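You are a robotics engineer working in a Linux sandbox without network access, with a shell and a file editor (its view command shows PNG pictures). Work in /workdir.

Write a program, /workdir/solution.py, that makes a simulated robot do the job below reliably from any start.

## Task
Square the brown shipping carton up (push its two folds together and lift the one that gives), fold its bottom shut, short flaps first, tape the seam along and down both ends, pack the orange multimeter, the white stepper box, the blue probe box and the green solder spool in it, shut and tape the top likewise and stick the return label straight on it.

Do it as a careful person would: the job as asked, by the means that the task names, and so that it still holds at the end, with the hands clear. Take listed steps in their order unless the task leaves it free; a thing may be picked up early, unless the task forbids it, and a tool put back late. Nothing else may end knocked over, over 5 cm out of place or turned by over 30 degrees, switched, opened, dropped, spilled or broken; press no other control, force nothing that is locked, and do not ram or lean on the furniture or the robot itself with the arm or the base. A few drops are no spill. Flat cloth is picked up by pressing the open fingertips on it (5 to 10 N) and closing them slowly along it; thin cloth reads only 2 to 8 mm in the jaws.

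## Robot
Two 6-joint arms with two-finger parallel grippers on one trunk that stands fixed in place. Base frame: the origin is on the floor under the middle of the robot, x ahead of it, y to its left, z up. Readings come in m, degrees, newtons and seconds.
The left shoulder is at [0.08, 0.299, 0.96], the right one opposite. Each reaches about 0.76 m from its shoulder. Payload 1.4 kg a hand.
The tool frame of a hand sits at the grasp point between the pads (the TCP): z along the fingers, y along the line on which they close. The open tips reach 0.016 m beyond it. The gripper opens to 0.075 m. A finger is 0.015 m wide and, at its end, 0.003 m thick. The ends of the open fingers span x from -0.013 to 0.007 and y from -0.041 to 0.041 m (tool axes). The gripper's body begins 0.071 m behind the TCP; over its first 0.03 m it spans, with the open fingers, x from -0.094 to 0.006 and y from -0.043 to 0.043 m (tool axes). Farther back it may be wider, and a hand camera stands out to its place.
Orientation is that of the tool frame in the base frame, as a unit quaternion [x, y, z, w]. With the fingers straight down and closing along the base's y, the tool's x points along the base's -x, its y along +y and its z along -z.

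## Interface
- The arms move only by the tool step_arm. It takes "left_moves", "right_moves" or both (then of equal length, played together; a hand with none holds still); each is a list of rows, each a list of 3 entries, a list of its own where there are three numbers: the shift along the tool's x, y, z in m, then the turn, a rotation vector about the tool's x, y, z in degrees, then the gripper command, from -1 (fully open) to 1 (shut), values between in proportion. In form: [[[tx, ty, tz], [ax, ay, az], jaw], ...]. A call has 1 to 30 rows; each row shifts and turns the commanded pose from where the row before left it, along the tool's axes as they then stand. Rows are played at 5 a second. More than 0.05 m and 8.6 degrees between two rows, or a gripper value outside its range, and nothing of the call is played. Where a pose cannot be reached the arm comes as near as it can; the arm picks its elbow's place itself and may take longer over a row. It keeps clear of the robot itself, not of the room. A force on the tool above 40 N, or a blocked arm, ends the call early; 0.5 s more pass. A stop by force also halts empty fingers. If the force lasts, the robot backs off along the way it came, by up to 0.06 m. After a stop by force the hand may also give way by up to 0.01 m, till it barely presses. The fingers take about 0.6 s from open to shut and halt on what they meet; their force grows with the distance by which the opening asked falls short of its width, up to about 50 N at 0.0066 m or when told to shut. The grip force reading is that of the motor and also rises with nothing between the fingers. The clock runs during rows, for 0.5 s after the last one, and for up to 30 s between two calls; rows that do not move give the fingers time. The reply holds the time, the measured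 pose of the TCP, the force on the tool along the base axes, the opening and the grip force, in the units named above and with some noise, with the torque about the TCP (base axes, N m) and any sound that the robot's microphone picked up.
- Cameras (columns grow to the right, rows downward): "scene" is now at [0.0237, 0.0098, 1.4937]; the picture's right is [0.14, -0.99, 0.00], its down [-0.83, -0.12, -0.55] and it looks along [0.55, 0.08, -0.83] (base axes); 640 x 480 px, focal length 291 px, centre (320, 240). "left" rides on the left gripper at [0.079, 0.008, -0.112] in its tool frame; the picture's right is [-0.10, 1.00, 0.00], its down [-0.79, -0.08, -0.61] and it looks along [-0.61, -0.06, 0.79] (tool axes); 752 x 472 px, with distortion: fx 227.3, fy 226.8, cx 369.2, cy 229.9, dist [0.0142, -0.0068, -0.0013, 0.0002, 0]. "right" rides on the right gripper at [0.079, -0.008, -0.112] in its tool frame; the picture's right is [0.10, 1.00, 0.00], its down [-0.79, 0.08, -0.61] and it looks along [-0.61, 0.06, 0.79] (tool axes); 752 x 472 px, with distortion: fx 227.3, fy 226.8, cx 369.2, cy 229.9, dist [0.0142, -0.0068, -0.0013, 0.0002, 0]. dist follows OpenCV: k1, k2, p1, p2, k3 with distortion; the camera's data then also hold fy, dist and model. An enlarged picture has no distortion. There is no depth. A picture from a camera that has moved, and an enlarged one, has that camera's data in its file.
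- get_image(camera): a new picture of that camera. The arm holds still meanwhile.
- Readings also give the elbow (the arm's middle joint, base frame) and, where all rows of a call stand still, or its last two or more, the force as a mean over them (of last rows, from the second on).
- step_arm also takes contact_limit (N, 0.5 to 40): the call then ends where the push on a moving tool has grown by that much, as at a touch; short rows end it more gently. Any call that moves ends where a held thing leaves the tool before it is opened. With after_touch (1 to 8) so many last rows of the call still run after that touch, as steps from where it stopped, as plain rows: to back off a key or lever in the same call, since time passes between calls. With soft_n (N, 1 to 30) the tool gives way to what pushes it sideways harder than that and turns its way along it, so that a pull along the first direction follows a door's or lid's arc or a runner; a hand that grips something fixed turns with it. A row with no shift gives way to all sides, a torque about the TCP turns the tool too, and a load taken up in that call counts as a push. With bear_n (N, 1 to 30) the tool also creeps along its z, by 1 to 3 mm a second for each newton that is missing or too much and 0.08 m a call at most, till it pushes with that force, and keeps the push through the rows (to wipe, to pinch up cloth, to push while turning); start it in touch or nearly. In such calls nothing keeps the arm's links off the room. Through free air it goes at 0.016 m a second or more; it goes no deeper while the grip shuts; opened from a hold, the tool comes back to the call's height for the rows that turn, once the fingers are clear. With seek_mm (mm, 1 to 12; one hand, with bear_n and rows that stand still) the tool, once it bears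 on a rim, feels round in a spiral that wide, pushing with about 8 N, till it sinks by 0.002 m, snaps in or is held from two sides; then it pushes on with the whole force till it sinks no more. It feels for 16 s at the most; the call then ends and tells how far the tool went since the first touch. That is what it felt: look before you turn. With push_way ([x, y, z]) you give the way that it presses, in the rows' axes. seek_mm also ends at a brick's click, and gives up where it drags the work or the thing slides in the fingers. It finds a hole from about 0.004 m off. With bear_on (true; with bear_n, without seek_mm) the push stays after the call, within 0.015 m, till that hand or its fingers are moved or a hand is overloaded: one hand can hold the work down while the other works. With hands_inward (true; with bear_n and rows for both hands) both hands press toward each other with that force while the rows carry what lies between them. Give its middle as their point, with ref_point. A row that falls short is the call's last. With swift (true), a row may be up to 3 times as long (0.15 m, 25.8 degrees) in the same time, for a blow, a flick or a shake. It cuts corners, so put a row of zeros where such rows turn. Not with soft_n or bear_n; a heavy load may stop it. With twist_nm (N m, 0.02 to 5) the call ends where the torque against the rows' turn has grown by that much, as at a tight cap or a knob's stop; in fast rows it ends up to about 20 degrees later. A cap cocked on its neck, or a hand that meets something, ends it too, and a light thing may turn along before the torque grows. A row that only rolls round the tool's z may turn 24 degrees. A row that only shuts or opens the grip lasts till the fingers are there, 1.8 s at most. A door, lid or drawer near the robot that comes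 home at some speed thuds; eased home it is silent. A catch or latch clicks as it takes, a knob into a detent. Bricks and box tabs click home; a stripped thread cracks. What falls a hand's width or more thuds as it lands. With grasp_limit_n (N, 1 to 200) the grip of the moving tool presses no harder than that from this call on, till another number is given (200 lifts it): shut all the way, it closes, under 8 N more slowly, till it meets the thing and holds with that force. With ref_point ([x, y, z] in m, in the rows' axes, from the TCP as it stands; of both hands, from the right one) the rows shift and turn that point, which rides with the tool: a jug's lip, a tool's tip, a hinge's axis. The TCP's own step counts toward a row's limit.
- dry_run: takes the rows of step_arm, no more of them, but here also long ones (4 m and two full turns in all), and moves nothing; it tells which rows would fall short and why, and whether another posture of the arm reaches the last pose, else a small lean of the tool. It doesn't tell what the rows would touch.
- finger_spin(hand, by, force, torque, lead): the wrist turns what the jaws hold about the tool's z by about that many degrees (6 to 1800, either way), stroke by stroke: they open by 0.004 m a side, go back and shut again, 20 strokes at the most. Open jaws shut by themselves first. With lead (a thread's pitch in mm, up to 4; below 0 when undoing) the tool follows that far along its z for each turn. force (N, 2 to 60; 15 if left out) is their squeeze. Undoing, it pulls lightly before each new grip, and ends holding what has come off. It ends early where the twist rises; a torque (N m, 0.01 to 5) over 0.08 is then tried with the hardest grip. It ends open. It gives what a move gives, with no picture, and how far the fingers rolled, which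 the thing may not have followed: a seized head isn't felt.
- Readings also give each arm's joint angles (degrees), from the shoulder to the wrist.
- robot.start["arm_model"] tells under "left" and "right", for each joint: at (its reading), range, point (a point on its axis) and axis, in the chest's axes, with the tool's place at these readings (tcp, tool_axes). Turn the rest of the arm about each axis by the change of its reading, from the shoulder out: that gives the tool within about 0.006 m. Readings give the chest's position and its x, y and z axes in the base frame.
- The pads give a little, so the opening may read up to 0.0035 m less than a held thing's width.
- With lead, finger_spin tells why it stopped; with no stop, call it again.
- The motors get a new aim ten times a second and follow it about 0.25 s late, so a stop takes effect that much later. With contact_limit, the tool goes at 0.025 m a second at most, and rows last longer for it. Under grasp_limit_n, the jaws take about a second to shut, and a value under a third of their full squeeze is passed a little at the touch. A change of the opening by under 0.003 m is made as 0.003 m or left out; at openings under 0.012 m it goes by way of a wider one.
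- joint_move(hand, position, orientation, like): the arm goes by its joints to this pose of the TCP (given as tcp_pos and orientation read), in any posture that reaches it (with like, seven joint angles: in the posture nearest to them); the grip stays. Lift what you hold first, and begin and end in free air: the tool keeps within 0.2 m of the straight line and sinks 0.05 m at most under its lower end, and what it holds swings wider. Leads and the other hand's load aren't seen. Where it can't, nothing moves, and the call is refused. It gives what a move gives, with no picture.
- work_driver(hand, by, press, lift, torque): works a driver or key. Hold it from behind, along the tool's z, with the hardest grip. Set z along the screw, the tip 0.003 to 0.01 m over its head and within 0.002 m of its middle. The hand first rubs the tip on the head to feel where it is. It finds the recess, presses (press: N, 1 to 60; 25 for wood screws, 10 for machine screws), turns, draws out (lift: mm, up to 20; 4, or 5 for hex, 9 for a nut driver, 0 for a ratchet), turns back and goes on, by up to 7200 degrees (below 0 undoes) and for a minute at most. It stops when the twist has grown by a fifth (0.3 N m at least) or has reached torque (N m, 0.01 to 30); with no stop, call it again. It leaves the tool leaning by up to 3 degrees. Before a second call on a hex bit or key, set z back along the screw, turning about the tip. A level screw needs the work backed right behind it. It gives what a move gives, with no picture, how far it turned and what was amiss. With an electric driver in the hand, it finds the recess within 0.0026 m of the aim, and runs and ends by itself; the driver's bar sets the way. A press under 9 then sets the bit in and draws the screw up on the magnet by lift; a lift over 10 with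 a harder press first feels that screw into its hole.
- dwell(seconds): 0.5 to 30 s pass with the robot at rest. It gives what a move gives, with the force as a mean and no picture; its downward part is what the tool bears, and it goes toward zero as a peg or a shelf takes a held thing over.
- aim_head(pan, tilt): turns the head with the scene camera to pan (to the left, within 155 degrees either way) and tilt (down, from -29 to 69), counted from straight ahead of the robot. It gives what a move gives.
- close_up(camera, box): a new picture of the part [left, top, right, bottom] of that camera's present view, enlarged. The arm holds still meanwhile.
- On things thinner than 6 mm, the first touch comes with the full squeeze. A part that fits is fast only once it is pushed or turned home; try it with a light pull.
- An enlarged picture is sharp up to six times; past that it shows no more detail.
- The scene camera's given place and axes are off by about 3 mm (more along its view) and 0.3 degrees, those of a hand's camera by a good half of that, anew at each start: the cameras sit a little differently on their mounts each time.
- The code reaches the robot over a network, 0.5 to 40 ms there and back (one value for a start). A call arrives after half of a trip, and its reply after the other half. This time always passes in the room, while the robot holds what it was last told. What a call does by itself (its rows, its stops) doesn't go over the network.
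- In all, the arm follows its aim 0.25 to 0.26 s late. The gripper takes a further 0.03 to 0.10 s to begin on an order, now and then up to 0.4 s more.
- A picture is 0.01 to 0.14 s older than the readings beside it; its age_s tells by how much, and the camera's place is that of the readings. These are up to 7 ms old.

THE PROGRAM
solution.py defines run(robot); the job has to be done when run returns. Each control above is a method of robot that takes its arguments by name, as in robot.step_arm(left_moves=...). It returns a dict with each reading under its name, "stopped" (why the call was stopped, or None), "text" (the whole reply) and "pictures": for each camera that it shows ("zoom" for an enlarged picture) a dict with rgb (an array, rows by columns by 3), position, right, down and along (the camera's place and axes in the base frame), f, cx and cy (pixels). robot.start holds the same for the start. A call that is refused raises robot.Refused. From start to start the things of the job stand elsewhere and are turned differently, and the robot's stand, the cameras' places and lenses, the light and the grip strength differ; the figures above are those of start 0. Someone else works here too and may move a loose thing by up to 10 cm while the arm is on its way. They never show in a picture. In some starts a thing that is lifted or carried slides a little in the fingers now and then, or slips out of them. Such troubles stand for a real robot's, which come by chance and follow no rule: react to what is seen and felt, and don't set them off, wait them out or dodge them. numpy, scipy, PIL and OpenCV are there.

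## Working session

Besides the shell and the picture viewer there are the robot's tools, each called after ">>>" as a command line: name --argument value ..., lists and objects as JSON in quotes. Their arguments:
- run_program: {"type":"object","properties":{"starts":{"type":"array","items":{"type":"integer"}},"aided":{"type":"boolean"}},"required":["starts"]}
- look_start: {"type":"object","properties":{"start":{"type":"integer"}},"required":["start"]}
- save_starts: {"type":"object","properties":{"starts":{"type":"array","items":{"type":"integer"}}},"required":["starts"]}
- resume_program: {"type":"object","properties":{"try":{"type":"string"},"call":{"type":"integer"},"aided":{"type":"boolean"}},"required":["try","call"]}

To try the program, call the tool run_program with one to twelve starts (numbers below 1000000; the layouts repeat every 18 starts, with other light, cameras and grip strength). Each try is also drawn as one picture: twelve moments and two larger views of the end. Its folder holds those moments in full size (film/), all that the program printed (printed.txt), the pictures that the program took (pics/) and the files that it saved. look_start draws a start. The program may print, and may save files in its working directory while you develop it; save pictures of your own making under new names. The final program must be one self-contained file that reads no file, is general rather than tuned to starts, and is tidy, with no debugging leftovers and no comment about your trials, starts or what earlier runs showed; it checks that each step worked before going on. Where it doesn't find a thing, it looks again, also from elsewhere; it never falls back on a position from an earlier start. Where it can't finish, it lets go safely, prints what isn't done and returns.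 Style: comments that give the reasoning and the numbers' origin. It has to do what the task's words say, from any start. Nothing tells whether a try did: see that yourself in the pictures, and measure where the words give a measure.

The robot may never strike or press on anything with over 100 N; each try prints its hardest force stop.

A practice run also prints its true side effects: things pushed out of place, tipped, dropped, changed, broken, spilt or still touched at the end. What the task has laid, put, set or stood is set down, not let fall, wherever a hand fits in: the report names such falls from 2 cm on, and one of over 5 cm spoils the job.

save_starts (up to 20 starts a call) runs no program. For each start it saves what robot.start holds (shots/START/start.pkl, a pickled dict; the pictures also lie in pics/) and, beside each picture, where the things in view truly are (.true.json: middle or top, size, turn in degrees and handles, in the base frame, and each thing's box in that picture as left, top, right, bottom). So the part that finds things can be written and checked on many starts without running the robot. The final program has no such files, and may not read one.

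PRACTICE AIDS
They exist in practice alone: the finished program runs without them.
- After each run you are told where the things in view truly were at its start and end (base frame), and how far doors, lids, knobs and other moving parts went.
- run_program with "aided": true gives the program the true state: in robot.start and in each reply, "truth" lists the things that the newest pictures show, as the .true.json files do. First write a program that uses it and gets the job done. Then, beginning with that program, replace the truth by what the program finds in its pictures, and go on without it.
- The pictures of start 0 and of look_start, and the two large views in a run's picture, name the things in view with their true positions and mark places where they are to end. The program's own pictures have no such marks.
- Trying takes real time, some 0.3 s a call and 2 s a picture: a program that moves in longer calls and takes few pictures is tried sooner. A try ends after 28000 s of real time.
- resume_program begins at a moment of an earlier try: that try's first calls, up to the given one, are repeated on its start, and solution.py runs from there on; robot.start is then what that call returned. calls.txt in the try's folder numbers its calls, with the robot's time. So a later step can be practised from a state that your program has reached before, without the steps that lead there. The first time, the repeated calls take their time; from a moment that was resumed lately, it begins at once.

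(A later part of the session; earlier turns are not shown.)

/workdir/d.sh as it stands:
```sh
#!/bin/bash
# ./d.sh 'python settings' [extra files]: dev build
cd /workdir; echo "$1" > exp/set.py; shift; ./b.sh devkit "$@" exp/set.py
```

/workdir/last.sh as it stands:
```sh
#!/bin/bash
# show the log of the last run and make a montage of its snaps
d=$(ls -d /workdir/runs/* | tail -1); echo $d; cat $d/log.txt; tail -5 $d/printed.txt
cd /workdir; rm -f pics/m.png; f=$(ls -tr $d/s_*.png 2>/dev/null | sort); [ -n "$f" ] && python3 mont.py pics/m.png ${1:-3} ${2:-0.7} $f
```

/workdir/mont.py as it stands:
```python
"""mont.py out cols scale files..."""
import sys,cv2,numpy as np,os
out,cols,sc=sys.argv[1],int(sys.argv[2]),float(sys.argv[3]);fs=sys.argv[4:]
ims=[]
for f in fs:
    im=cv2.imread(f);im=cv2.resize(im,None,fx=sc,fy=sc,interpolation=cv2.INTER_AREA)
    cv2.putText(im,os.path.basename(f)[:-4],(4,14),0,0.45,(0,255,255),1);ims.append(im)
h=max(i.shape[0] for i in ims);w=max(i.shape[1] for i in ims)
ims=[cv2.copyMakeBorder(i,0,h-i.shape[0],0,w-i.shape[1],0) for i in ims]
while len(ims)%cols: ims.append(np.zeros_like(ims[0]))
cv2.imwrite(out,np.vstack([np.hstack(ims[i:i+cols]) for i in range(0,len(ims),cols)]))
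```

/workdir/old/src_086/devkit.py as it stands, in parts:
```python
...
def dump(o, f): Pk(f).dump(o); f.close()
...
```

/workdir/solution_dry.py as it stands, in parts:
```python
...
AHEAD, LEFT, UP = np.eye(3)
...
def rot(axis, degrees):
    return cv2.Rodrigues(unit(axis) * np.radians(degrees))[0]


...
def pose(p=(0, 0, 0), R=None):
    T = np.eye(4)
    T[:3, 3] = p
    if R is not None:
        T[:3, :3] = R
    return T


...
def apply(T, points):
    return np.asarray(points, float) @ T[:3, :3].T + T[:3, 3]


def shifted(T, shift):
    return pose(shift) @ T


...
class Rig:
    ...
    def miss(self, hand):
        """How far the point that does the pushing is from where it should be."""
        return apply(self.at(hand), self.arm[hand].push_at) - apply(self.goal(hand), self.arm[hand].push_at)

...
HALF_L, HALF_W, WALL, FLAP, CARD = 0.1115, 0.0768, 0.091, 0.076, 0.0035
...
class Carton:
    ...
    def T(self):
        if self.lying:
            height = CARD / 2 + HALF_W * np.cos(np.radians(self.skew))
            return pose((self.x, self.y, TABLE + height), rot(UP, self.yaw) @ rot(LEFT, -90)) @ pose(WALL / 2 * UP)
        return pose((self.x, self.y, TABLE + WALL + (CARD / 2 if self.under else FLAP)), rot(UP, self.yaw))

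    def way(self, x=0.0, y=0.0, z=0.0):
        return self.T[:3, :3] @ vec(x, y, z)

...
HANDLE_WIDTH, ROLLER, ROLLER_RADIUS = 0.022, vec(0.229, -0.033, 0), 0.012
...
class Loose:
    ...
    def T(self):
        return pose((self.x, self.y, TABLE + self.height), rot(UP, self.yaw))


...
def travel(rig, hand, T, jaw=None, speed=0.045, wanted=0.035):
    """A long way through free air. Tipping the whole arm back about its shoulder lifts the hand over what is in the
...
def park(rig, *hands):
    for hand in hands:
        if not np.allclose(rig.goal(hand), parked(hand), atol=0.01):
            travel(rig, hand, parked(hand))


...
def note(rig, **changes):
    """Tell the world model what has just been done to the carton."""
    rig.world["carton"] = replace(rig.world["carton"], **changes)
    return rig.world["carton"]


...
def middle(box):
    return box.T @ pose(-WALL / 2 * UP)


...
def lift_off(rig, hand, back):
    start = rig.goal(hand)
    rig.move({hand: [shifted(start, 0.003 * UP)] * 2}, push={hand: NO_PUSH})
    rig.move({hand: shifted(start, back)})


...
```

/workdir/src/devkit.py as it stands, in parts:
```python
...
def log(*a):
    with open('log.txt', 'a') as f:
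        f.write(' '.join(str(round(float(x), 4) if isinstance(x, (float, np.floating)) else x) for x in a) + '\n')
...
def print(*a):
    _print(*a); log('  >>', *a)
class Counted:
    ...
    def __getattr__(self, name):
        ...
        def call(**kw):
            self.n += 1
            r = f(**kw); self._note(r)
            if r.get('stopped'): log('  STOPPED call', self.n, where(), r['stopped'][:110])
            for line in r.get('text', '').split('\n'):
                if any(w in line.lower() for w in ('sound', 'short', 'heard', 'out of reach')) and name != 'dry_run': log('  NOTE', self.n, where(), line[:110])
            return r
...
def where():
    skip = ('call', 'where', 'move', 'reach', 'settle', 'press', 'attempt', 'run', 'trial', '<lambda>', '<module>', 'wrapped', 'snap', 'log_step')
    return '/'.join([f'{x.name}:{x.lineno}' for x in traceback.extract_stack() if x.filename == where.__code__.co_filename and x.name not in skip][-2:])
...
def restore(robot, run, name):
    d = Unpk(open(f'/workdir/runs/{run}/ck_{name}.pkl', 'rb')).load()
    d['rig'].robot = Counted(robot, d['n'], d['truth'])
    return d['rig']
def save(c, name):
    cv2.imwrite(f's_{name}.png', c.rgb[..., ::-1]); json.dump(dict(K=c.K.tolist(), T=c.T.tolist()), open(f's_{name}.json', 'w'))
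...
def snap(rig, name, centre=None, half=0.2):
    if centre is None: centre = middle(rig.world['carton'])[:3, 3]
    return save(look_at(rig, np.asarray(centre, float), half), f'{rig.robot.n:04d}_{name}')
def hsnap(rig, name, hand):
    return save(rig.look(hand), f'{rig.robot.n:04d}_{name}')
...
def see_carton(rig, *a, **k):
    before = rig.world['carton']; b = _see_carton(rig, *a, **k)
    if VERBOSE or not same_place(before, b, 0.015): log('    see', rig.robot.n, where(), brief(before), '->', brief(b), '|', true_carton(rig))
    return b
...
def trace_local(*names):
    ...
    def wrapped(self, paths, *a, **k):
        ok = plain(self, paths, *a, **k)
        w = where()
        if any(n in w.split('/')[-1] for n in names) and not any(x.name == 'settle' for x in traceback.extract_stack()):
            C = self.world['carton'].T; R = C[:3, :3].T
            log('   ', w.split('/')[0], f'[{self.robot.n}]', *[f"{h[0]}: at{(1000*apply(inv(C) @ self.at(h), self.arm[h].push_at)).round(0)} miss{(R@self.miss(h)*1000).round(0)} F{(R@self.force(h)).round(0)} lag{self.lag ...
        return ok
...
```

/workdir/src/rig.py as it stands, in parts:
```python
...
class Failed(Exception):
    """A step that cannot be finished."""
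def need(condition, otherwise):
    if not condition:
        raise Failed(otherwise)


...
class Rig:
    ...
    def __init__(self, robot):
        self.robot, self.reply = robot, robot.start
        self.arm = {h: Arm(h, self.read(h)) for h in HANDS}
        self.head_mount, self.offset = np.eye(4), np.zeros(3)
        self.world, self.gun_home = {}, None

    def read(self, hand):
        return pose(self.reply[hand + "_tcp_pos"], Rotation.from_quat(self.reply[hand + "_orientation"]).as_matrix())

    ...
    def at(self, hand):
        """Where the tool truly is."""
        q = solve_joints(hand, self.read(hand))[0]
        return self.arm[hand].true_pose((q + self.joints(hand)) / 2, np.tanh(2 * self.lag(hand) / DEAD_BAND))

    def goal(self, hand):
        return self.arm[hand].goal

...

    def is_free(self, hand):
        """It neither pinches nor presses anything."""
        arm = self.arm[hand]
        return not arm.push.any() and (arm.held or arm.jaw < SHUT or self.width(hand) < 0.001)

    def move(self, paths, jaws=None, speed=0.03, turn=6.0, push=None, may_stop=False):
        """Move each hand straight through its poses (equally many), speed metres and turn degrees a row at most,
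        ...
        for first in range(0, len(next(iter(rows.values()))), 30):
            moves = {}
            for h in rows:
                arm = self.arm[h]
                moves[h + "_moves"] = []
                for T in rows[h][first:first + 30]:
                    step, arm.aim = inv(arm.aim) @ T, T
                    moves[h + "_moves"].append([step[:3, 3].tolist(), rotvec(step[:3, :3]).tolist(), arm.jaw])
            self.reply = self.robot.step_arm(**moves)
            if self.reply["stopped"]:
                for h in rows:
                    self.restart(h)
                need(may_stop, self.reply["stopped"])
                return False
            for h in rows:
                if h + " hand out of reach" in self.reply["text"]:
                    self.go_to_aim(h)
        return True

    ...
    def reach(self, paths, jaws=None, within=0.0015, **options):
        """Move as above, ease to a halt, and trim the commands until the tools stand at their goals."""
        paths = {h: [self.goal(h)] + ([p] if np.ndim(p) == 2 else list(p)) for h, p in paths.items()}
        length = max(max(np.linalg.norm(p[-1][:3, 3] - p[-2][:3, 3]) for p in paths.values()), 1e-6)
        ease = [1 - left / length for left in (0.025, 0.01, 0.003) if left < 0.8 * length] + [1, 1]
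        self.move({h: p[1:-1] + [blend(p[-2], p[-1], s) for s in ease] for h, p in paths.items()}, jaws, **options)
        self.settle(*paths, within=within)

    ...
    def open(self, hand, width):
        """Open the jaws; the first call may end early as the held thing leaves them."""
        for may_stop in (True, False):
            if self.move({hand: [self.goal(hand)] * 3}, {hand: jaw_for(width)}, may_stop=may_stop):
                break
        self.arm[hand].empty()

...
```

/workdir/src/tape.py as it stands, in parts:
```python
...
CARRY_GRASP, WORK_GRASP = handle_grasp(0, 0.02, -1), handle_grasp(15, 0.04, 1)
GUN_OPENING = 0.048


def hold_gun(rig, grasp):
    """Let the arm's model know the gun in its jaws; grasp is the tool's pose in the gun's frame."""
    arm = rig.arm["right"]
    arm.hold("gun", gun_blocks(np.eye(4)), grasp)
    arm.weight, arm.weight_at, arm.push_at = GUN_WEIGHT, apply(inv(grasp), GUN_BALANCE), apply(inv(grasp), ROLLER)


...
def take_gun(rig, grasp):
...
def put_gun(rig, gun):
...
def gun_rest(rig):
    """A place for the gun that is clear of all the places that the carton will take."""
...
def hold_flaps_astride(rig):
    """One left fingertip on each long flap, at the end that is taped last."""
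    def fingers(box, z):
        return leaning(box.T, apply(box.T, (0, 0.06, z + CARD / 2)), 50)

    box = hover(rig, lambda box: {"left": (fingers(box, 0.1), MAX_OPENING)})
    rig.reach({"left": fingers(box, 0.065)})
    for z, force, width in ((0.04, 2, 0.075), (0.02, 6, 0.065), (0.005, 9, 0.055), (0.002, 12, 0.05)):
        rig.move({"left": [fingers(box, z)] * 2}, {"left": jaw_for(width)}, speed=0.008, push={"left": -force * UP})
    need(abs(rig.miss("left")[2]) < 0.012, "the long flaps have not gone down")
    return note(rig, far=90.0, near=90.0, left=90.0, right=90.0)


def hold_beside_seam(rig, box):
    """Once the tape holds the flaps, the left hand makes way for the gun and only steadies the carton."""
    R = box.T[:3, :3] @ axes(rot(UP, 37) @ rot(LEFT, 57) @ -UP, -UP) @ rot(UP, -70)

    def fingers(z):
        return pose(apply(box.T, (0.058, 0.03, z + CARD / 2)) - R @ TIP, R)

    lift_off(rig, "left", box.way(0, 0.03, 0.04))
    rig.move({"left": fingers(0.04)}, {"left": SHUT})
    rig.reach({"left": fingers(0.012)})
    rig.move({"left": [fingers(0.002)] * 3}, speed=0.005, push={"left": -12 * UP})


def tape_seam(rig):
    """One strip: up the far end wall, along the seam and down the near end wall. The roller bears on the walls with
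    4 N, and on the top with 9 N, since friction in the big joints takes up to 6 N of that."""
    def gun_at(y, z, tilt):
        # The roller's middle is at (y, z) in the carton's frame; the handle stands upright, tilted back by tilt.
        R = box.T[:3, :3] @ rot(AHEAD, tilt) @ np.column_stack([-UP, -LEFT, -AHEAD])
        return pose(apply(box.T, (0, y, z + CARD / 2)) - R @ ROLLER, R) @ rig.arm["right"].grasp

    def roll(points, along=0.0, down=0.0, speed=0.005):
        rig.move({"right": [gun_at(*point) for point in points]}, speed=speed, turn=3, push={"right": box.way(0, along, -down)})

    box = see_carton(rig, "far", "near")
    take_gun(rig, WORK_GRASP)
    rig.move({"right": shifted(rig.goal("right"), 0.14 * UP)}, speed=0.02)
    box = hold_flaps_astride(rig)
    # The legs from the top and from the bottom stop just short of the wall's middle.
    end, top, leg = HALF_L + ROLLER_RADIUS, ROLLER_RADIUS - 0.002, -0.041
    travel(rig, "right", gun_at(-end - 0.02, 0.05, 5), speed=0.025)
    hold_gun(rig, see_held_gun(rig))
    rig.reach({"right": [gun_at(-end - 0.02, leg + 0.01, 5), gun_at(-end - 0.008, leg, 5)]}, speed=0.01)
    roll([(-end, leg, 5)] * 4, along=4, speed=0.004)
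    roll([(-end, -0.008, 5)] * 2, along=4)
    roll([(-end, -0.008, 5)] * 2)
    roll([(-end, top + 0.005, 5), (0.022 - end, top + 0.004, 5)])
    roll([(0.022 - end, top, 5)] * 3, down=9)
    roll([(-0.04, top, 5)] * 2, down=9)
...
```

```bash
cd /workdir && ./last.sh 1 0.75 | grep -v NOTE | cut -c1-130
```

```text
/workdir/runs/105_start0
first ['snap']
test 4 -1 [  0.7 122.9 -26.5] axis [-0.7 -0.4] | rip | snap
test 4 0 [ -1.  122.3 -25.5] axis [ 0.1 -0.7] rip | | snap
test 4 1 [ -0.2 122.1 -27.7] axis [ 1.  -0.6] | |
test 4 2 [  0.1 121.8 -27.1] axis [ 1.9 -0.6] | rip | snap
test 4 3 [  0.8 122.1 -25.2] axis [ 2.9 -0.2] | rip | snap
test 4 4 [  0.7 121.8 -27.3] axis [ 3.5 -0.5] | rip | snap
test 4 5 [  0.9 122.7 -27.9] axis [ 4.7 -0.4] | rip | snap
test 4 6 [  0.7 122.4 -27.3] axis [ 5.8 -0.6] | rip | rip snap
test 7.5 -3 [  0.4 120.7 -24.3] axis [-3.  -0.7] rip | rip | snap
test 7.5 -1.5 [  0.2 119.7 -23.4] axis [-1.6 -0.6] rip | rip | snap
test 7.5 0 [ -0.  119.6 -23.5] axis [-0.1 -0.8] rip | rip | snap
test 7.5 4 [ -1.1 118.9 -25.1] axis [ 3.4 -0.7] rip | rip | snap
test 7.5 5.5 [  0.1 118.9 -23.8] axis [ 4.8 -0.3] rip | rip | snap
test 7.5 7 [  0.8 119.1 -22.8] axis [6.5 0.1] rip | rip | snap
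```

```bash
cd /workdir && python3 - <<'E'
p='src/tape.py'; s=open(p).read()
a=s.index('def tape_seam')
s=s[:a]+'''def draw_strip(rig, force):
    """One strip: up the far end wall, along the seam and down the near end wall. The roller bears on the walls with
    this force, and on the top with 2 N more, since friction in the big joints takes that much more of it. Tells
    whether the tape was heard to run on all three stretches without breaking."""
    def gun_at(y, z, tilt):
        # The roller's middle is at (y, z) in the carton's frame; the handle stands upright, tilted back by tilt.
        R = box.T[:3, :3] @ rot(UP, box.skew / 2) @ rot(AHEAD, tilt) @ np.column_stack([-UP, -LEFT, -AHEAD])
        return pose(apply(box.T, (0, y, z + CARD / 2)) - R @ ROLLER, R) @ rig.arm["right"].grasp

    def roll(points, along=0.0, down=0.0, speed=0.005):
        # The left hand takes over half of the push, and the carton's friction on the table the rest.
        rig.move({"right": [gun_at(*point) for point in points], "left": [rig.goal("left")] * len(points)}, speed=speed, turn=3,
                 push={"right": box.way(0, along, -down), "left": box.way(0, -0.55 * along, -STEADYING)})

    box = hold_flaps_astride(rig)
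    # The legs from the top and from the bottom meet at the wall's middle.
    end, top, leg = HALF_L + ROLLER_RADIUS, ROLLER_RADIUS - 0.002, -0.043
    travel(rig, "right", gun_at(-end - 0.02, 0.05, 5), speed=0.025)
    hold_gun(rig, see_held_gun(rig))
    rig.reach({"right": [gun_at(-end - 0.02, leg + 0.01, 5), gun_at(-end - 0.008, leg, 5)]}, speed=0.01)
    rig.sounds()
    roll([(-end, leg, 5)] * 6, along=force, speed=0.004)
    roll([(-end, -0.006, 5)] * 2, along=force)
    roll([(-end, -0.006, 5)] * 3)
    heard = [rig.sounds()]
    roll([(-end, top + 0.005, 5), (0.02 - end, top + 0.004, 5)])
    roll([(0.02 - end, top, 5)] * 3, down=force + 2)
    roll([(-0.04, top, 5)] * 2, down=force + 2)
    hold_beside_seam(rig, box)
    roll([(0.1, top, -25)] * 2, down=force + 2, speed=0.008)
    roll([(0.112, top, -30)] * 2, down=force + 2)
    roll([(0.112, top + 0.003, -30)] * 2)
    heard.append(rig.sounds())
    # Tilted by less than 40 degrees the blade would touch the wall; by over 55 the hand would meet the trunk.
    roll([(end + 0.005, top + 0.002, -40), (end + 0.005, -0.01, -49)])
    roll([(end, -0.012, -49)] * 5, along=-force)
    roll([(end, leg - 0.003, -49)] * 2, along=-force)
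    roll([(end + 0.002, leg, -49)] * 3)
    heard.append(rig.sounds())
    # Backing off and lifting the gun draws the tape across its blade.
    roll([(end + 0.008, leg - 0.004, -49), (end + 0.035, leg, -30), (end + 0.05, -0.02, -10)])
    roll([(end + 0.05, 0.06, 5), (end + 0.05, 0.08, 5)], speed=0.01)
    lift_off(rig, "left", 0.05 * UP)
    park(rig, "left")
    return all("rip" in sounds for sounds in heard) and "snap" not in heard[1]


def tape_seam(rig):
    see_carton(rig, "far", "near")
    take_gun(rig, WORK_GRASP)
    rig.move({"right": shifted(rig.goal("right"), 0.14 * UP)}, speed=0.02)
    # The tape takes from about 4 N on.
    for force in (7.0, 8.5):
        if draw_strip(rig, force):
            break
        print("the tape did not run all the way")
        put_gun(rig, gun_rest(rig))
        see_carton(rig, "far", "near")
        take_gun(rig, WORK_GRASP)
        rig.move({"right": shifted(rig.goal("right"), 0.14 * UP)}, speed=0.02)
    put_gun(rig, gun_rest(rig))
    box = see_carton(rig, "far", "near")
    need(min(box.far, box.near) > 78, "the tape does not hold the seam")
    note(rig, far=90.0, near=90.0)
'''
s=s.replace('''def tape_seam(rig):
    see_carton(rig, "far", "near")
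    take_gun(rig, WORK_GRASP)
    rig.move({"right": shifted(rig.goal("right"), 0.14 * UP)}, speed=0.02)
    # The tape takes from about 4 N on.
    for force in (7.0, 8.5):
        if draw_strip(rig, force):
            break
        print("the tape did not run all the way")
        put_gun(rig, gun_rest(rig))
        see_carton(rig, "far", "near")
        take_gun(rig, WORK_GRASP)
        rig.move({"right": shifted(rig.goal("right"), 0.14 * UP)}, speed=0.02)
    put_gun(rig, gun_rest(rig))
    box = see_carton(rig, "far", "near")
    need(min(box.far, box.near) > 78, "the tape does not hold the seam")
    note(rig, far=90.0, near=90.0)
''','''def tape_seam(rig):
    """The tape takes from about 4 N on. A faulty strip is covered with another, pressed harder."""
    see_carton(rig, "far", "near")
    for force in (7.0, 8.0, 9.0):
        take_gun(rig, WORK_GRASP)
        rig.move({"right": shifted(rig.goal("right"), 0.14 * UP)}, speed=0.02)
        whole = draw_strip(rig, force)
        put_gun(rig, gun_rest(rig))
        box = see_carton(rig, "far", "near")
        if whole and min(box.far, box.near) > 75:
            note(rig, far=90.0, near=90.0)
            return
        print("the strip of tape is not whole")
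    raise Failed("the tape does not hold")
''')
s=s.replace('GUN_OPENING = 0.048\n','GUN_OPENING = 0.048\n# The left hand presses the carton down with this many newtons while it is taped.\nSTEADYING = 12.0\n')
s=s.replace('(0.002, 12, 0.05)','(0.002, STEADYING, 0.05)').replace('push={"left": -12 * UP})','push={"left": -STEADYING * UP})')
open(p,'w').write(s)
p='src/rig.py'; s=open(p).read()
s=s.replace('''        self.world, self.gun_home = {}, None
''','''        self.world, self.gun_home, self.heard = {}, None, ""
''')
s=s.replace('''            self.reply = self.robot.step_arm(**moves)
''','''            self.reply = self.robot.step_arm(**moves)
            self.heard += self.reply["text"].partition("heard:")[2].partition("\\n")[0]
''')
s=s.replace('''    def is_free(self, hand):''','''    def sounds(self):
        """What was heard during the moves since this was last asked."""
        heard, self.heard = self.heard, ""
        return heard

    def is_free(self, hand):''')
open(p,'w').write(s)
p='src/devkit.py'; s=open(p).read()
s=s.replace("    return d['rig']\n","    d['rig'].__dict__.setdefault('heard', '')\n    return d['rig']\n")
s=s.replace("if any(w in line.lower() for w in ('sound', 'short', 'heard', 'out of reach')) and name != 'dry_run': log('  NOTE', self.n, where(), line[:110])",
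"if any(w in line.lower() for w in ('sound', 'short', 'heard', 'out of reach')) and name != 'dry_run' and (VERBOSE or line.strip(' ,').replace('rip', '').strip(' ,') != 'heard:'): log('  NOTE', self.n, where(), line[:60])")
open(p,'w').write(s)
E
cat > /tmp/x.py <<'E'
FROM, UNTIL, TRIES, VERBOSE = ("097_start0","15"), 17, 1, True
def after(rig, i):
    if i == 15: snap(rig, 'end', apply(rig.world['carton'].T, (0, 0.11, -0.03)), 0.07)
_sh = see_held_label
def see_held_label(rig, f):
    snap(rig, 'label', f[:3, 3] + 0.06 * UP, 0.1); hsnap(rig, 'label_hand', 'left'); return _sh(rig, f)
_sg = see_held_gun
def see_held_gun(rig):
    if rig.robot.n < 770: hsnap(rig, 'gun_hand', 'right'); pickle.dump(rig.at('right'), open('tool.pkl', 'wb'))
    return _sg(rig)
E
./d.sh "$(cat /tmp/x.py)"
```

```text
(no output)
```

>>> resume_program --try "097_start0" --call 736 --aided false

```text
start 0: the program ran to its end; ended at 1605 s after 104 calls; force stops 0; side effects: pc gun is still touched; picture: runs/106_start0/film.png
truly, at the start (base frame, m): brown shipping carton middle [0.487, 0.125, 0.742], turned -90.0 degrees; orange multimeter middle [0.372, 0.333, 0.755], turned 164.0 degrees; brown shipping carton inside top [0.447, 0.125, 0.818], turned -90.0 degrees; white stepper box middle [0.362, 0.445, 0.759], turned -40.0 degrees; blue probe box middle [0.495, 0.316, 0.752], turned -167.0 degrees; green solder spool middle [0.492, -0.36, 0.754], turned -75.0 degrees; return label middle [0.597, 0.36, 0.815], turned -90.0 degrees; brown shipping carton back bottom flap middle [0.403, -0.025, 0.751], turned to 0.0 degrees (shut 90.0, open 0.0); brown shipping carton left bottom flap middle [0.407, 0.16, 0.748], turned to 0.0 degrees (shut 90.0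, open 0.0); brown shipping carton front bottom flap middle [0.403, 0.125, 0.742], turned to 0.0 degrees (shut 90.0, open 0.0); brown shipping carton back wall middle [0.487, -0.025, 0.751], turned to 178.0 degrees (shut 90.0, open 0.0); brown shipping carton left wall middle [0.487, 0.16, 0.748], turned to 2.0 degrees (shut 90.0, open 0.0); brown shipping carton left top flap middle [0.567, 0.16, 0.748], turned to 0.0 degrees (shut 90.0, open 0.0); brown shipping carton back top flap middle [0.571, -0.025, 0.751], turned to 0.0 degrees (shut 90.0, open 0.0); white sleeve middle [0.399, 0.586, 0.762], turned 90.0 degrees; label feeder middle [0.623, 0.36, 0.777], turned -90.0 degrees
truly, at the end (base frame, m): brown shipping carton middle [0.405, 0.175, 0.787], turned -82.0 degrees; brown shipping carton inside top [0.329, 0.164, 0.748], turned -82.0 degrees; return label middle [0.597, 0.36, 0.815], turned -90.0 degrees; blue tape gun middle [0.335, 0.044, 0.935], turned -91.0 degrees; brown shipping carton front top flap middle [0.367, 0.17, 0.833], turned to 89.9 degrees (shut 90.0, open 0.0); brown shipping carton front bottom flap middle [0.367, 0.17, 0.742], turned to 90.0 degrees (shut 90.0, open 0.0); brown shipping carton right top flap middle [0.338, 0.088, 0.829], turned to 89.7 degrees (shut 90.0, open 0.0); brown shipping carton right wall middle [0.345, 0.05, 0.787], turned to 87.5 degrees (shut 90.0, open 0.0); brown shipping carton back top flap middle [0.291, 0.152, 0.833], turned to 89.9 degrees (shut 90.0, open 0.0); brown shipping carton left top flap middle [0.32, 0.234, 0.829], turned to 89.7 degrees (shut 90.0, open 0.0); brown shipping carton back wall middle [0.254, 0.147, 0.787], turned to 92.5 degrees (shut 90.0, open 0.0); brown shipping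 carton left wall middle [0.312, 0.272, 0.787], turned to 87.5 degrees (shut 90.0, open 0.0); label feeder middle [0.623, 0.36, 0.777], turned -90.0 degrees; carton leaflet middle [0.753, 0.05, 0.873], turned -90.0 degrees
truly, parts that move: brown shipping carton back bottom flap turns from 90 (shut) to 0 (open) degrees: 0 at the start, 0 to 90 on the way, 90 at the end; brown shipping carton left bottom flap turns from 90 (shut) to 0 (open) degrees: 0 at the start, 0 to 0 on the way, 0 at the end; brown shipping carton front bottom flap turns from 90 (shut) to 0 (open) degrees: 0 at the start, 0 to 90 on the way, 90 at the end; brown shipping carton back wall turns from 90 (shut) to 0 (open) degrees: 178 at the start, 92.4 to 178 on the way, 92.5 at the end; brown shipping carton left wall turns from 90 (shut) to 0 (open) degrees: 2 at the start, 2 to 87.6 on the way, 87.5 at the end; brown shipping carton left top flap turns from 90 (shut) to 0 (open) degrees: 0 at the start, 0 to 90 on the way, 89.7 at the end; brown shipping carton back top flap turns from 90 (shut) to 0 (open) degrees: 0 at the start, 0 to 90.3 on the way, 89.9 at the end; brown shipping carton right top flap turns from 90 (shut) to 0 (open) degrees: 88.5 at the start, 88.5 to 90 on the way, 89.7 at the end
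the strip of tape is not whole
```

```bash
cd /workdir && ./last.sh 3 0.6 | cut -c1-150 | sed 's/see_carton:[0-9]*//'
```

```text
/workdir/runs/106_start0
== 15 tape the top [call 736 t 1383]
    see 739 tape_seam:1820/ (0.448 -0.033 53.7) sk2.0 f52 n40 -> (0.448 -0.033 53.7) sk2.0 f52 n40 | 
  NOTE 765 draw_strip:1792/roll:1782 heard: rip
  NOTE 766 draw_strip:1793/roll:1782 heard: rip
  NOTE 769 draw_strip:1797/roll:1782 heard: rip, snap
    see 801 tape_seam:1826/ (0.448 -0.033 53.7) sk2.0 f90 n90 -> (0.351 0.047 13.8) sk2.0 f90 n93 | 
  >> the strip of tape is not whole
  NOTE 825 draw_strip:1792/roll:1782 heard: rip
  NOTE 826 draw_strip:1793/roll:1782 heard: rip, rip
  NOTE 829 draw_strip:1797/roll:1782 heard: snap
  NOTE 839 draw_strip:1800/roll:1782 right hand out of reach, approached as far as the arm can: r
peed=0.008)
    ~~~~^^^^^^^^^^^^^^^^^^^^^^^^^^^^^^^^^^^^^^^^^^^^^^^^^^^^
  File "solution.py", line 1782, in roll
    rig.move({"right": [gun_at(*point) for point in points], "left": [rig.goal("left")] * len(points)}, speed=speed, turn=3,
    ~~~~~~~~^^^^^^^^^^^^^^^^^^^^^^^^^^^^^^^^^^^^^^^^^^^^^^^^^^^^^^^^^^^^^^^^^^^^^^^^^^^^^^^^^^^^^^^^^^^^^^^^^^^^^^^^^^^^^^^^
             push={"right": box.way(0, along, -down), "left": box.way(0, -0.55 * along, -STEADYING)})
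             ^^^^^^^^^^^^^^^^^^^^^^^^^^^^^^^^^^^^^^^^^^^^^^^^^^^^^^^^^^^^^^^^^^^^^^^^^^^^^^^^^^^^^^^^
  File "solution.py", line 318, in move
    self.go_to_aim(h)
    ~~~~~~~~~~~~~~^^^
  File "solution.py", line 374, in go_to_aim
    self.reply = self.robot.joint_move(hand=hand, position=aim[:3, 3].tolist(), orientation=Rotation.from_matrix(aim[:3, :3]).as_quat().tolist(),
                 ~~~~~~~~~~~~~~~~~~~~~^^^^^^^^^^^^^^^^^^^^^^^^^^^^^^^^^^^^^^^^^^^^^^^^^^^^^^^^^^^^^^^^^^^^^^^^^^^^^^^^^^^^^^^^^^^^^^^^^^^^^^^^^^^
                                       like=np.insert(solve_joints(hand, aim)[0], 2, 0.0).tolist())
                                       ^^^^^^^^^^^^^^^^^^^^^^^^^^^^^^^^^^^^^^^^^^^^^^^^^^^^^^^^^^^^
  File "solution.py", line 2202, in call
    r = f(**kw); self._note(r)
           ~~~~~~~~~~~~^^
Refused: it found no way there; nothing moved

the strip of tape is not whole
```

```bash
cd /workdir && python3 - <<'E'
p='src/tape.py'; s=open(p).read()
s=s.replace('''    roll([(-end, -0.006, 5)] * 3)
''','''    # The roller tells where the wall is now, should the carton have given way.
    gave = rig.miss("right") @ box.way(y=1) - 0.002
    box = note(rig, x=box.x + box.way(y=gave)[0], y=box.y + box.way(y=gave)[1])
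    roll([(-end, -0.006, 5)] * 3)
''').replace("STEADYING = 12.0","STEADYING = 18.0")
s=s.replace('''    roll([(-0.04, top, 5)] * 2, down=force + 2)
''','''    need(rig.miss("right")[2] > -0.011, "the roller has missed the top")
    roll([(-0.04, top, 5)] * 2, down=force + 2)
''')
open(p,'w').write(s)
E
grep -n "def note" -A4 src/shape.py; sed -i 's/^FROM, UNTIL, TRIES, VERBOSE = .*/FROM, UNTIL, TRIES, VERBOSE = ("097_start0","15"), 17, 1, False; trace_local("roll")/' /tmp/x.py; cat >> /tmp/x.py <<'E'
_ds = draw_strip
def draw_strip(rig, f):
    need(_ds(rig, f), 'not whole'); return True
E
sed -i "s/ lag{self.lag(h).round(1)}//; s/log('   ', w.split('\/')\[0\], f'\[{self.robot.n}\]'/log('   ', w.split('\/')[0][-4:], f'[{self.robot.n}]'/" src/devkit.py; ./d.sh "$(cat /tmp/x.py)"
```

```text
4:def note(rig, **changes):
5-    """Tell the world model what has just been done to the carton."""
6-    rig.world["carton"] = replace(rig.world["carton"], **changes)
7-    return rig.world["carton"]
8-
```

>>> resume_program --try "097_start0" --call 736 --aided false

```text
start 0: the program ran to its end; ended at 1426 s after 28 calls; force stops 0; side effects: pc carton back top is still touched; pc carton front top is still touched; pc gun is still touched; picture: runs/107_start0/film.png
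truly, at the start (base frame, m): brown shipping carton middle [0.487, 0.125, 0.742], turned -90.0 degrees; orange multimeter middle [0.372, 0.333, 0.755], turned 164.0 degrees; brown shipping carton inside top [0.447, 0.125, 0.818], turned -90.0 degrees; white stepper box middle [0.362, 0.445, 0.759], turned -40.0 degrees; blue probe box middle [0.495, 0.316, 0.752], turned -167.0 degrees; green solder spool middle [0.492, -0.36, 0.754], turned -75.0 degrees; return label middle [0.597, 0.36, 0.815], turned -90.0 degrees; brown shipping carton back bottom flap middle [0.403, -0.025, 0.751], turned to 0.0 degrees (shut 90.0, open 0.0); brown shipping carton left bottom flap middle [0.407, 0.16, 0.748], turned to 0.0 degrees (shut 90.0, open 0.0); brown shipping carton front bottom flap middle [0.403, 0.125, 0.742], turned to 0.0 degrees (shut 90.0, open 0.0); brown shipping carton back wall middle [0.487, -0.025, 0.751], turned to 178.0 degrees (shut 90.0, open 0.0); brown shipping carton left wall middle [0.487, 0.16, 0.748], turned to 2.0 degrees (shut 90.0, open 0.0); brown shipping carton left top flap middle [0.567, 0.16, 0.748], turned to 0.0 degrees (shut 90.0, open 0.0); brown shipping carton back top flap middle [0.571, -0.025, 0.751], turned to 0.0 degrees (shut 90.0, open 0.0); white sleeve middle [0.399, 0.586, 0.762], turned 90.0 degrees; label feeder middle [0.623, 0.36, 0.777], turned -90.0 degrees
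truly, at the end (base frame, m): brown shipping carton middle [0.492, 0.029, 0.787], turned -37.0 degrees; return label middle [0.597, 0.36, 0.815], turned -90.0 degrees; brown shipping carton left top flap middle [0.391, 0.011, 0.829], turned to 89.5 degrees (shut 90.0, open 0.0); blue tape gun middle [0.323, -0.247, 0.95], turned -71.0 degrees; brown shipping carton front top flap middle [0.47, -0.001, 0.839], turned to 80.7 degrees (shut 90.0, open 0.0); brown shipping carton back top flap middle [0.427, -0.068, 0.841], turned to 78.2 degrees (shut 90.0, open 0.0); brown shipping carton left wall middle [0.359, 0.033, 0.787], turned to 87.5 degrees (shut 90.0, open 0.0); brown shipping carton back wall middle [0.405, -0.097, 0.787], turned to 92.5 degrees (shut 90.0, open 0.0); brown shipping carton right top flap middle [0.506, -0.08, 0.83], turned to 89.4 degrees (shut 90.0, open 0.0); brown shipping carton right wall middle [0.538, -0.102, 0.787], turned to 87.5 degrees (shut 90.0, open 0.0); carton leaflet middle [0.753, 0.05, 0.873], turned -90.0 degrees; digit tube middle [0.457, -0.519, 0.778], turned -82.0 degrees; digit tube middle [0.509, -0.519, 0.778], turned -95.0 degrees; digit tube middle [0.457, -0.565, 0.778], turned -104.0 degrees; label feeder middle [0.623, 0.36, 0.777], turned -90.0 degrees; digit tube middle [0.509, -0.565, 0.778], turned -78.0 degrees
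truly, parts that move: brown shipping carton back bottom flap turns from 90 (shut) to 0 (open) degrees: 0 at the start, 0 to 90 on the way, 90 at the end; brown shipping carton left bottom flap turns from 90 (shut) to 0 (open) degrees: 0 at the start, 0 to 0 on the way, 0 at the end; brown shipping carton front bottom flap turns from 90 (shut) to 0 (open) degrees: 0 at the start, 0 to 90 on the way, 90 at the end; brown shipping carton back wall turns from 90 (shut) to 0 (open) degrees: 178 at the start, 92.5 to 178 on the way, 92.5 at the end; brown shipping carton left wall turns from 90 (shut) to 0 (open) degrees: 2 at the start, 2 to 87.5 on the way, 87.5 at the end; brown shipping carton left top flap turns from 90 (shut) to 0 (open) degrees: 0 at the start, 0 to 89.6 on the way, 89.5 at the end; brown shipping carton back top flap turns from 90 (shut) to 0 (open) degrees: 0 at the start, 0 to 86.8 on the way, 78.2 at the end; brown shipping carton right top flap turns from 90 (shut) to 0 (open) degrees: 88.5 at the start, 88.5 to 89.6 on the way, 89.4 at the end
mishap: stopped in row 2 (left hand): the arm was blocked (hand on something outside); the commanded pose is now the measured one
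```

```bash
cd /workdir && ./last.sh 3 0.6 | cut -c1-170 | sed 's/see_carton:[0-9]*//; s/\. / /g; s/\.\]/]/g; s/  */ /g'
```

```text
/workdir/runs/107_start0
== 15 tape the top [call 736 t 1383]
 STOPPED call 761 draw_strip:1785/hold_flaps_astride:1753 stopped in row 2 (left hand): the arm was blocked (hand on something outside); the commanded pose is now the m
 >> mishap: stopped in row 2 (left hand): the arm was blocked (hand on something outside); the commanded pose is now the measured one
 at mishap [761] l: p[ 0.396 -0.002 0.856] miss[0 0 0] F[-0 -0 3] w0.0503 r: p[ 0.294 -0.211 0.949] miss[-0.3 7 -4.2] F[-1 -1 -2] w0.0219
 
mishap: stopped in row 2 (left hand): the arm was blocked (hand on something outside); the commanded pose is now the measured one
```

```bash
cd /workdir && sed -i 's/STEADYING = 18.0/STEADYING = 12.0/' src/tape.py && ./d.sh "$(cat /tmp/x.py)"; cat > l.sh <<'E'
#!/bin/bash
/workdir/last.sh ${1:-3} ${2:-0.6} | cut -c1-${3:-190} | sed 's/\/see_carton:[0-9]*//; s/\. / /g; s/\.\]/]/g; s/  */ /g; s/\[ /[/g'
E
chmod +x l.sh
```

```text
(no output)
```

>>> resume_program --try "097_start0" --call 736 --aided false

```text
start 0: the program ran to its end; ended at 1705 s after 179 calls; force stops 0; side effects: none; picture: runs/108_start0/film.png
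truly, at the start (base frame, m): brown shipping carton middle [0.487, 0.125, 0.742], turned -90.0 degrees; orange multimeter middle [0.372, 0.333, 0.755], turned 164.0 degrees; brown shipping carton inside top [0.447, 0.125, 0.818], turned -90.0 degrees; white stepper box middle [0.362, 0.445, 0.759], turned -40.0 degrees; blue probe box middle [0.495, 0.316, 0.752], turned -167.0 degrees; green solder spool middle [0.492, -0.36, 0.754], turned -75.0 degrees; return label middle [0.597, 0.36, 0.815], turned -90.0 degrees; brown shipping carton back bottom flap middle [0.403, -0.025, 0.751], turned to 0.0 degrees (shut 90.0, open 0.0); brown shipping carton left bottom flap middle [0.407, 0.16, 0.748], turned to 0.0 degrees (shut 90.0, open 0.0); brown shipping carton front bottom flap middle [0.403, 0.125, 0.742], turned to 0.0 degrees (shut 90.0, open 0.0); brown shipping carton back wall middle [0.487, -0.025, 0.751], turned to 178.0 degrees (shut 90.0, open 0.0); brown shipping carton left wall middle [0.487, 0.16, 0.748], turned to 2.0 degrees (shut 90.0, open 0.0); brown shipping carton left top flap middle [0.567, 0.16, 0.748], turned to 0.0 degrees (shut 90.0, open 0.0); brown shipping carton back top flap middle [0.571, -0.025, 0.751], turned to 0.0 degrees (shut 90.0, open 0.0); white sleeve middle [0.399, 0.586, 0.762], turned 90.0 degrees; label feeder middle [0.623, 0.36, 0.777], turned -90.0 degrees
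truly, at the end (base frame, m): brown shipping carton middle [0.444, 0.072, 0.787], turned -38.0 degrees; brown shipping carton inside top [0.396, 0.011, 0.748], turned -38.0 degrees; return label middle [0.417, 0.034, 0.836], turned -128.0 degrees; white sleeve middle [0.399, 0.586, 0.762], turned 90.0 degrees; white sleeve middle [0.399, 0.612, 0.762], turned 90.0 degrees; white sleeve middle [0.399, 0.638, 0.762], turned 90.0 degrees; white sleeve middle [0.399, 0.664, 0.762], turned 90.0 degrees; ball castor middle [0.444, 0.625, 0.765], turned -90.0 degrees; digit tube middle [0.457, -0.565, 0.778], turned -104.0 degrees; digit tube middle [0.457, -0.519, 0.778], turned -82.0 degrees; digit tube middle [0.457, -0.611, 0.778], turned -65.0 degrees; red thumb nut middle [0.358, 0.734, 0.746], turned -90.0 degrees; red thumb nut middle [0.409, 0.734, 0.746], turned -90.0 degrees; lithium cell middle [0.488, 0.625, 0.759], turned -90.0 degrees; digit tube middle [0.509, -0.565, 0.778], turned -78.0 degrees; digit tube middle [0.509, -0.519, 0.778], turned -95.0 degrees
truly, parts that move: brown shipping carton back bottom flap turns from 90 (shut) to 0 (open) degrees: 0 at the start, 0 to 90 on the way, 90 at the end; brown shipping carton left bottom flap turns from 90 (shut) to 0 (open) degrees: 0 at the start, 0 to 0 on the way, 0 at the end; brown shipping carton front bottom flap turns from 90 (shut) to 0 (open) degrees: 0 at the start, 0 to 90 on the way, 90 at the end; brown shipping carton back wall turns from 90 (shut) to 0 (open) degrees: 178 at the start, 92.5 to 178 on the way, 92.6 at the end; brown shipping carton left wall turns from 90 (shut) to 0 (open) degrees: 2 at the start, 2 to 87.5 on the way, 87.4 at the end; brown shipping carton left top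 flap turns from 90 (shut) to 0 (open) degrees: 0 at the start, 0 to 90 on the way, 89.9 at the end; brown shipping carton back top flap turns from 90 (shut) to 0 (open) degrees: 0 at the start, 0 to 90.3 on the way, 90.2 at the end; brown shipping carton right top flap turns from 90 (shut) to 0 (open) degrees: 88.5 at the start, 88.5 to 90 on the way, 89.9 at the end
the label is 0.0 degrees off the seam
```

```bash
cd /workdir && ./l.sh
```

```text
/workdir/runs/108_start0
== 15 tape the top [call 736 t 1383]
 1792 [767] r: at[1 -120 -41] miss[1 3 0] F[4 -14 -5] l: at[-2 56 2] miss[-2 -4 -1] F[0 2 13]
 1793 [768] r: at[-7 -94 -13] miss[-7 29 -9] F[-1 -4 -9] l: at[-2 56 2] miss[-2 -4 -2] F[-1 3 13]
 1797 [769] r: at[5 -122 2] miss[5 2 6] F[7 -7 -3] l: at[-3 29 1] miss[-3 -4 -3] F[-0 -3 13]
 1799 [770] r: at[-0 -102 16] miss[-0 2 0] F[7 -10 -2] l: at[-3 29 1] miss[-3 -3 -3] F[-0 -1 15]
 1800 [771] r: at[-1 -102 9] miss[-1 2 -3] F[1 -4 8] l: at[-3 29 1] miss[-3 -3 -3] F[0 -1 15]
 1802 [772] r: at[-1 -49 10] miss[-1 -9 -2] F[6 -7 5] l: at[-3 29 1] miss[-3 -3 -3] F[-0 -1 15]
 1804 [781] r: at[-4 90 11] miss[-4 -10 -1] F[-6 -3 3] l: at[61 30 -0] miss[3 0 -4] F[3 0 16]
 1805 [782] r: at[-7 99 11] miss[-7 -13 -1] F[-6 -4 5] l: at[61 30 -0] miss[3 0 -4] F[2 0 17]
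 1806 [783] r: at[-8 103 16] miss[-8 -9 1] F[1 -1 -9] l: at[61 30 -0] miss[3 0 -4] F[3 1 15]
 1809 [784] r: at[-0 132 -7] miss[-0 3 1] F[0 -2 0] l: at[61 30 -0] miss[3 0 -4] F[3 -0 17]
 1810 [785] r: at[-1 120 -6] miss[-1 -3 4] F[0 8 -1] l: at[60 31 -0] miss[2 1 -4] F[3 -3 16]
 1811 [786] r: at[-1 120 -39] miss[-1 -4 5] F[-0 8 2] l: at[60 31 -1] miss[2 1 -4] F[2 -3 17]
 1812 [787] r: at[-2 123 -38] miss[-2 -2 3] F[-1 -2 -9] l: at[61 30 0] miss[3 0 -4] F[2 2 16]
 1815 [788] r: at[-0 174 -17] miss[-0 0 2] F[1 3 -11] l: at[61 30 0] miss[3 0 -4] F[3 2 16]
 NOTE 789 draw_strip:1816/roll:1782 heard: snap
 1816 [789] r: at[2 176 86] miss[2 3 4] F[1 -0 -10] l: at[61 30 -0] miss[3 0 -4] F[2 2 16]
 (0.425 -0.019 51.4) sk2.0 f90 n90 | 
== 16 stick the label on [call 805 t 1531]
 >> the label is 0.0 degrees off the seam
 (0.425 -0.019 51.4) sk2.0 f90 n90 | 
== 17 put the tape gun back [call 896 t 1666]
 (0.425 -0.019 51.4) sk2.0 f90 n90 | 
== end [call 915 t 1704]
the label is 0.0 degrees off the seam
```

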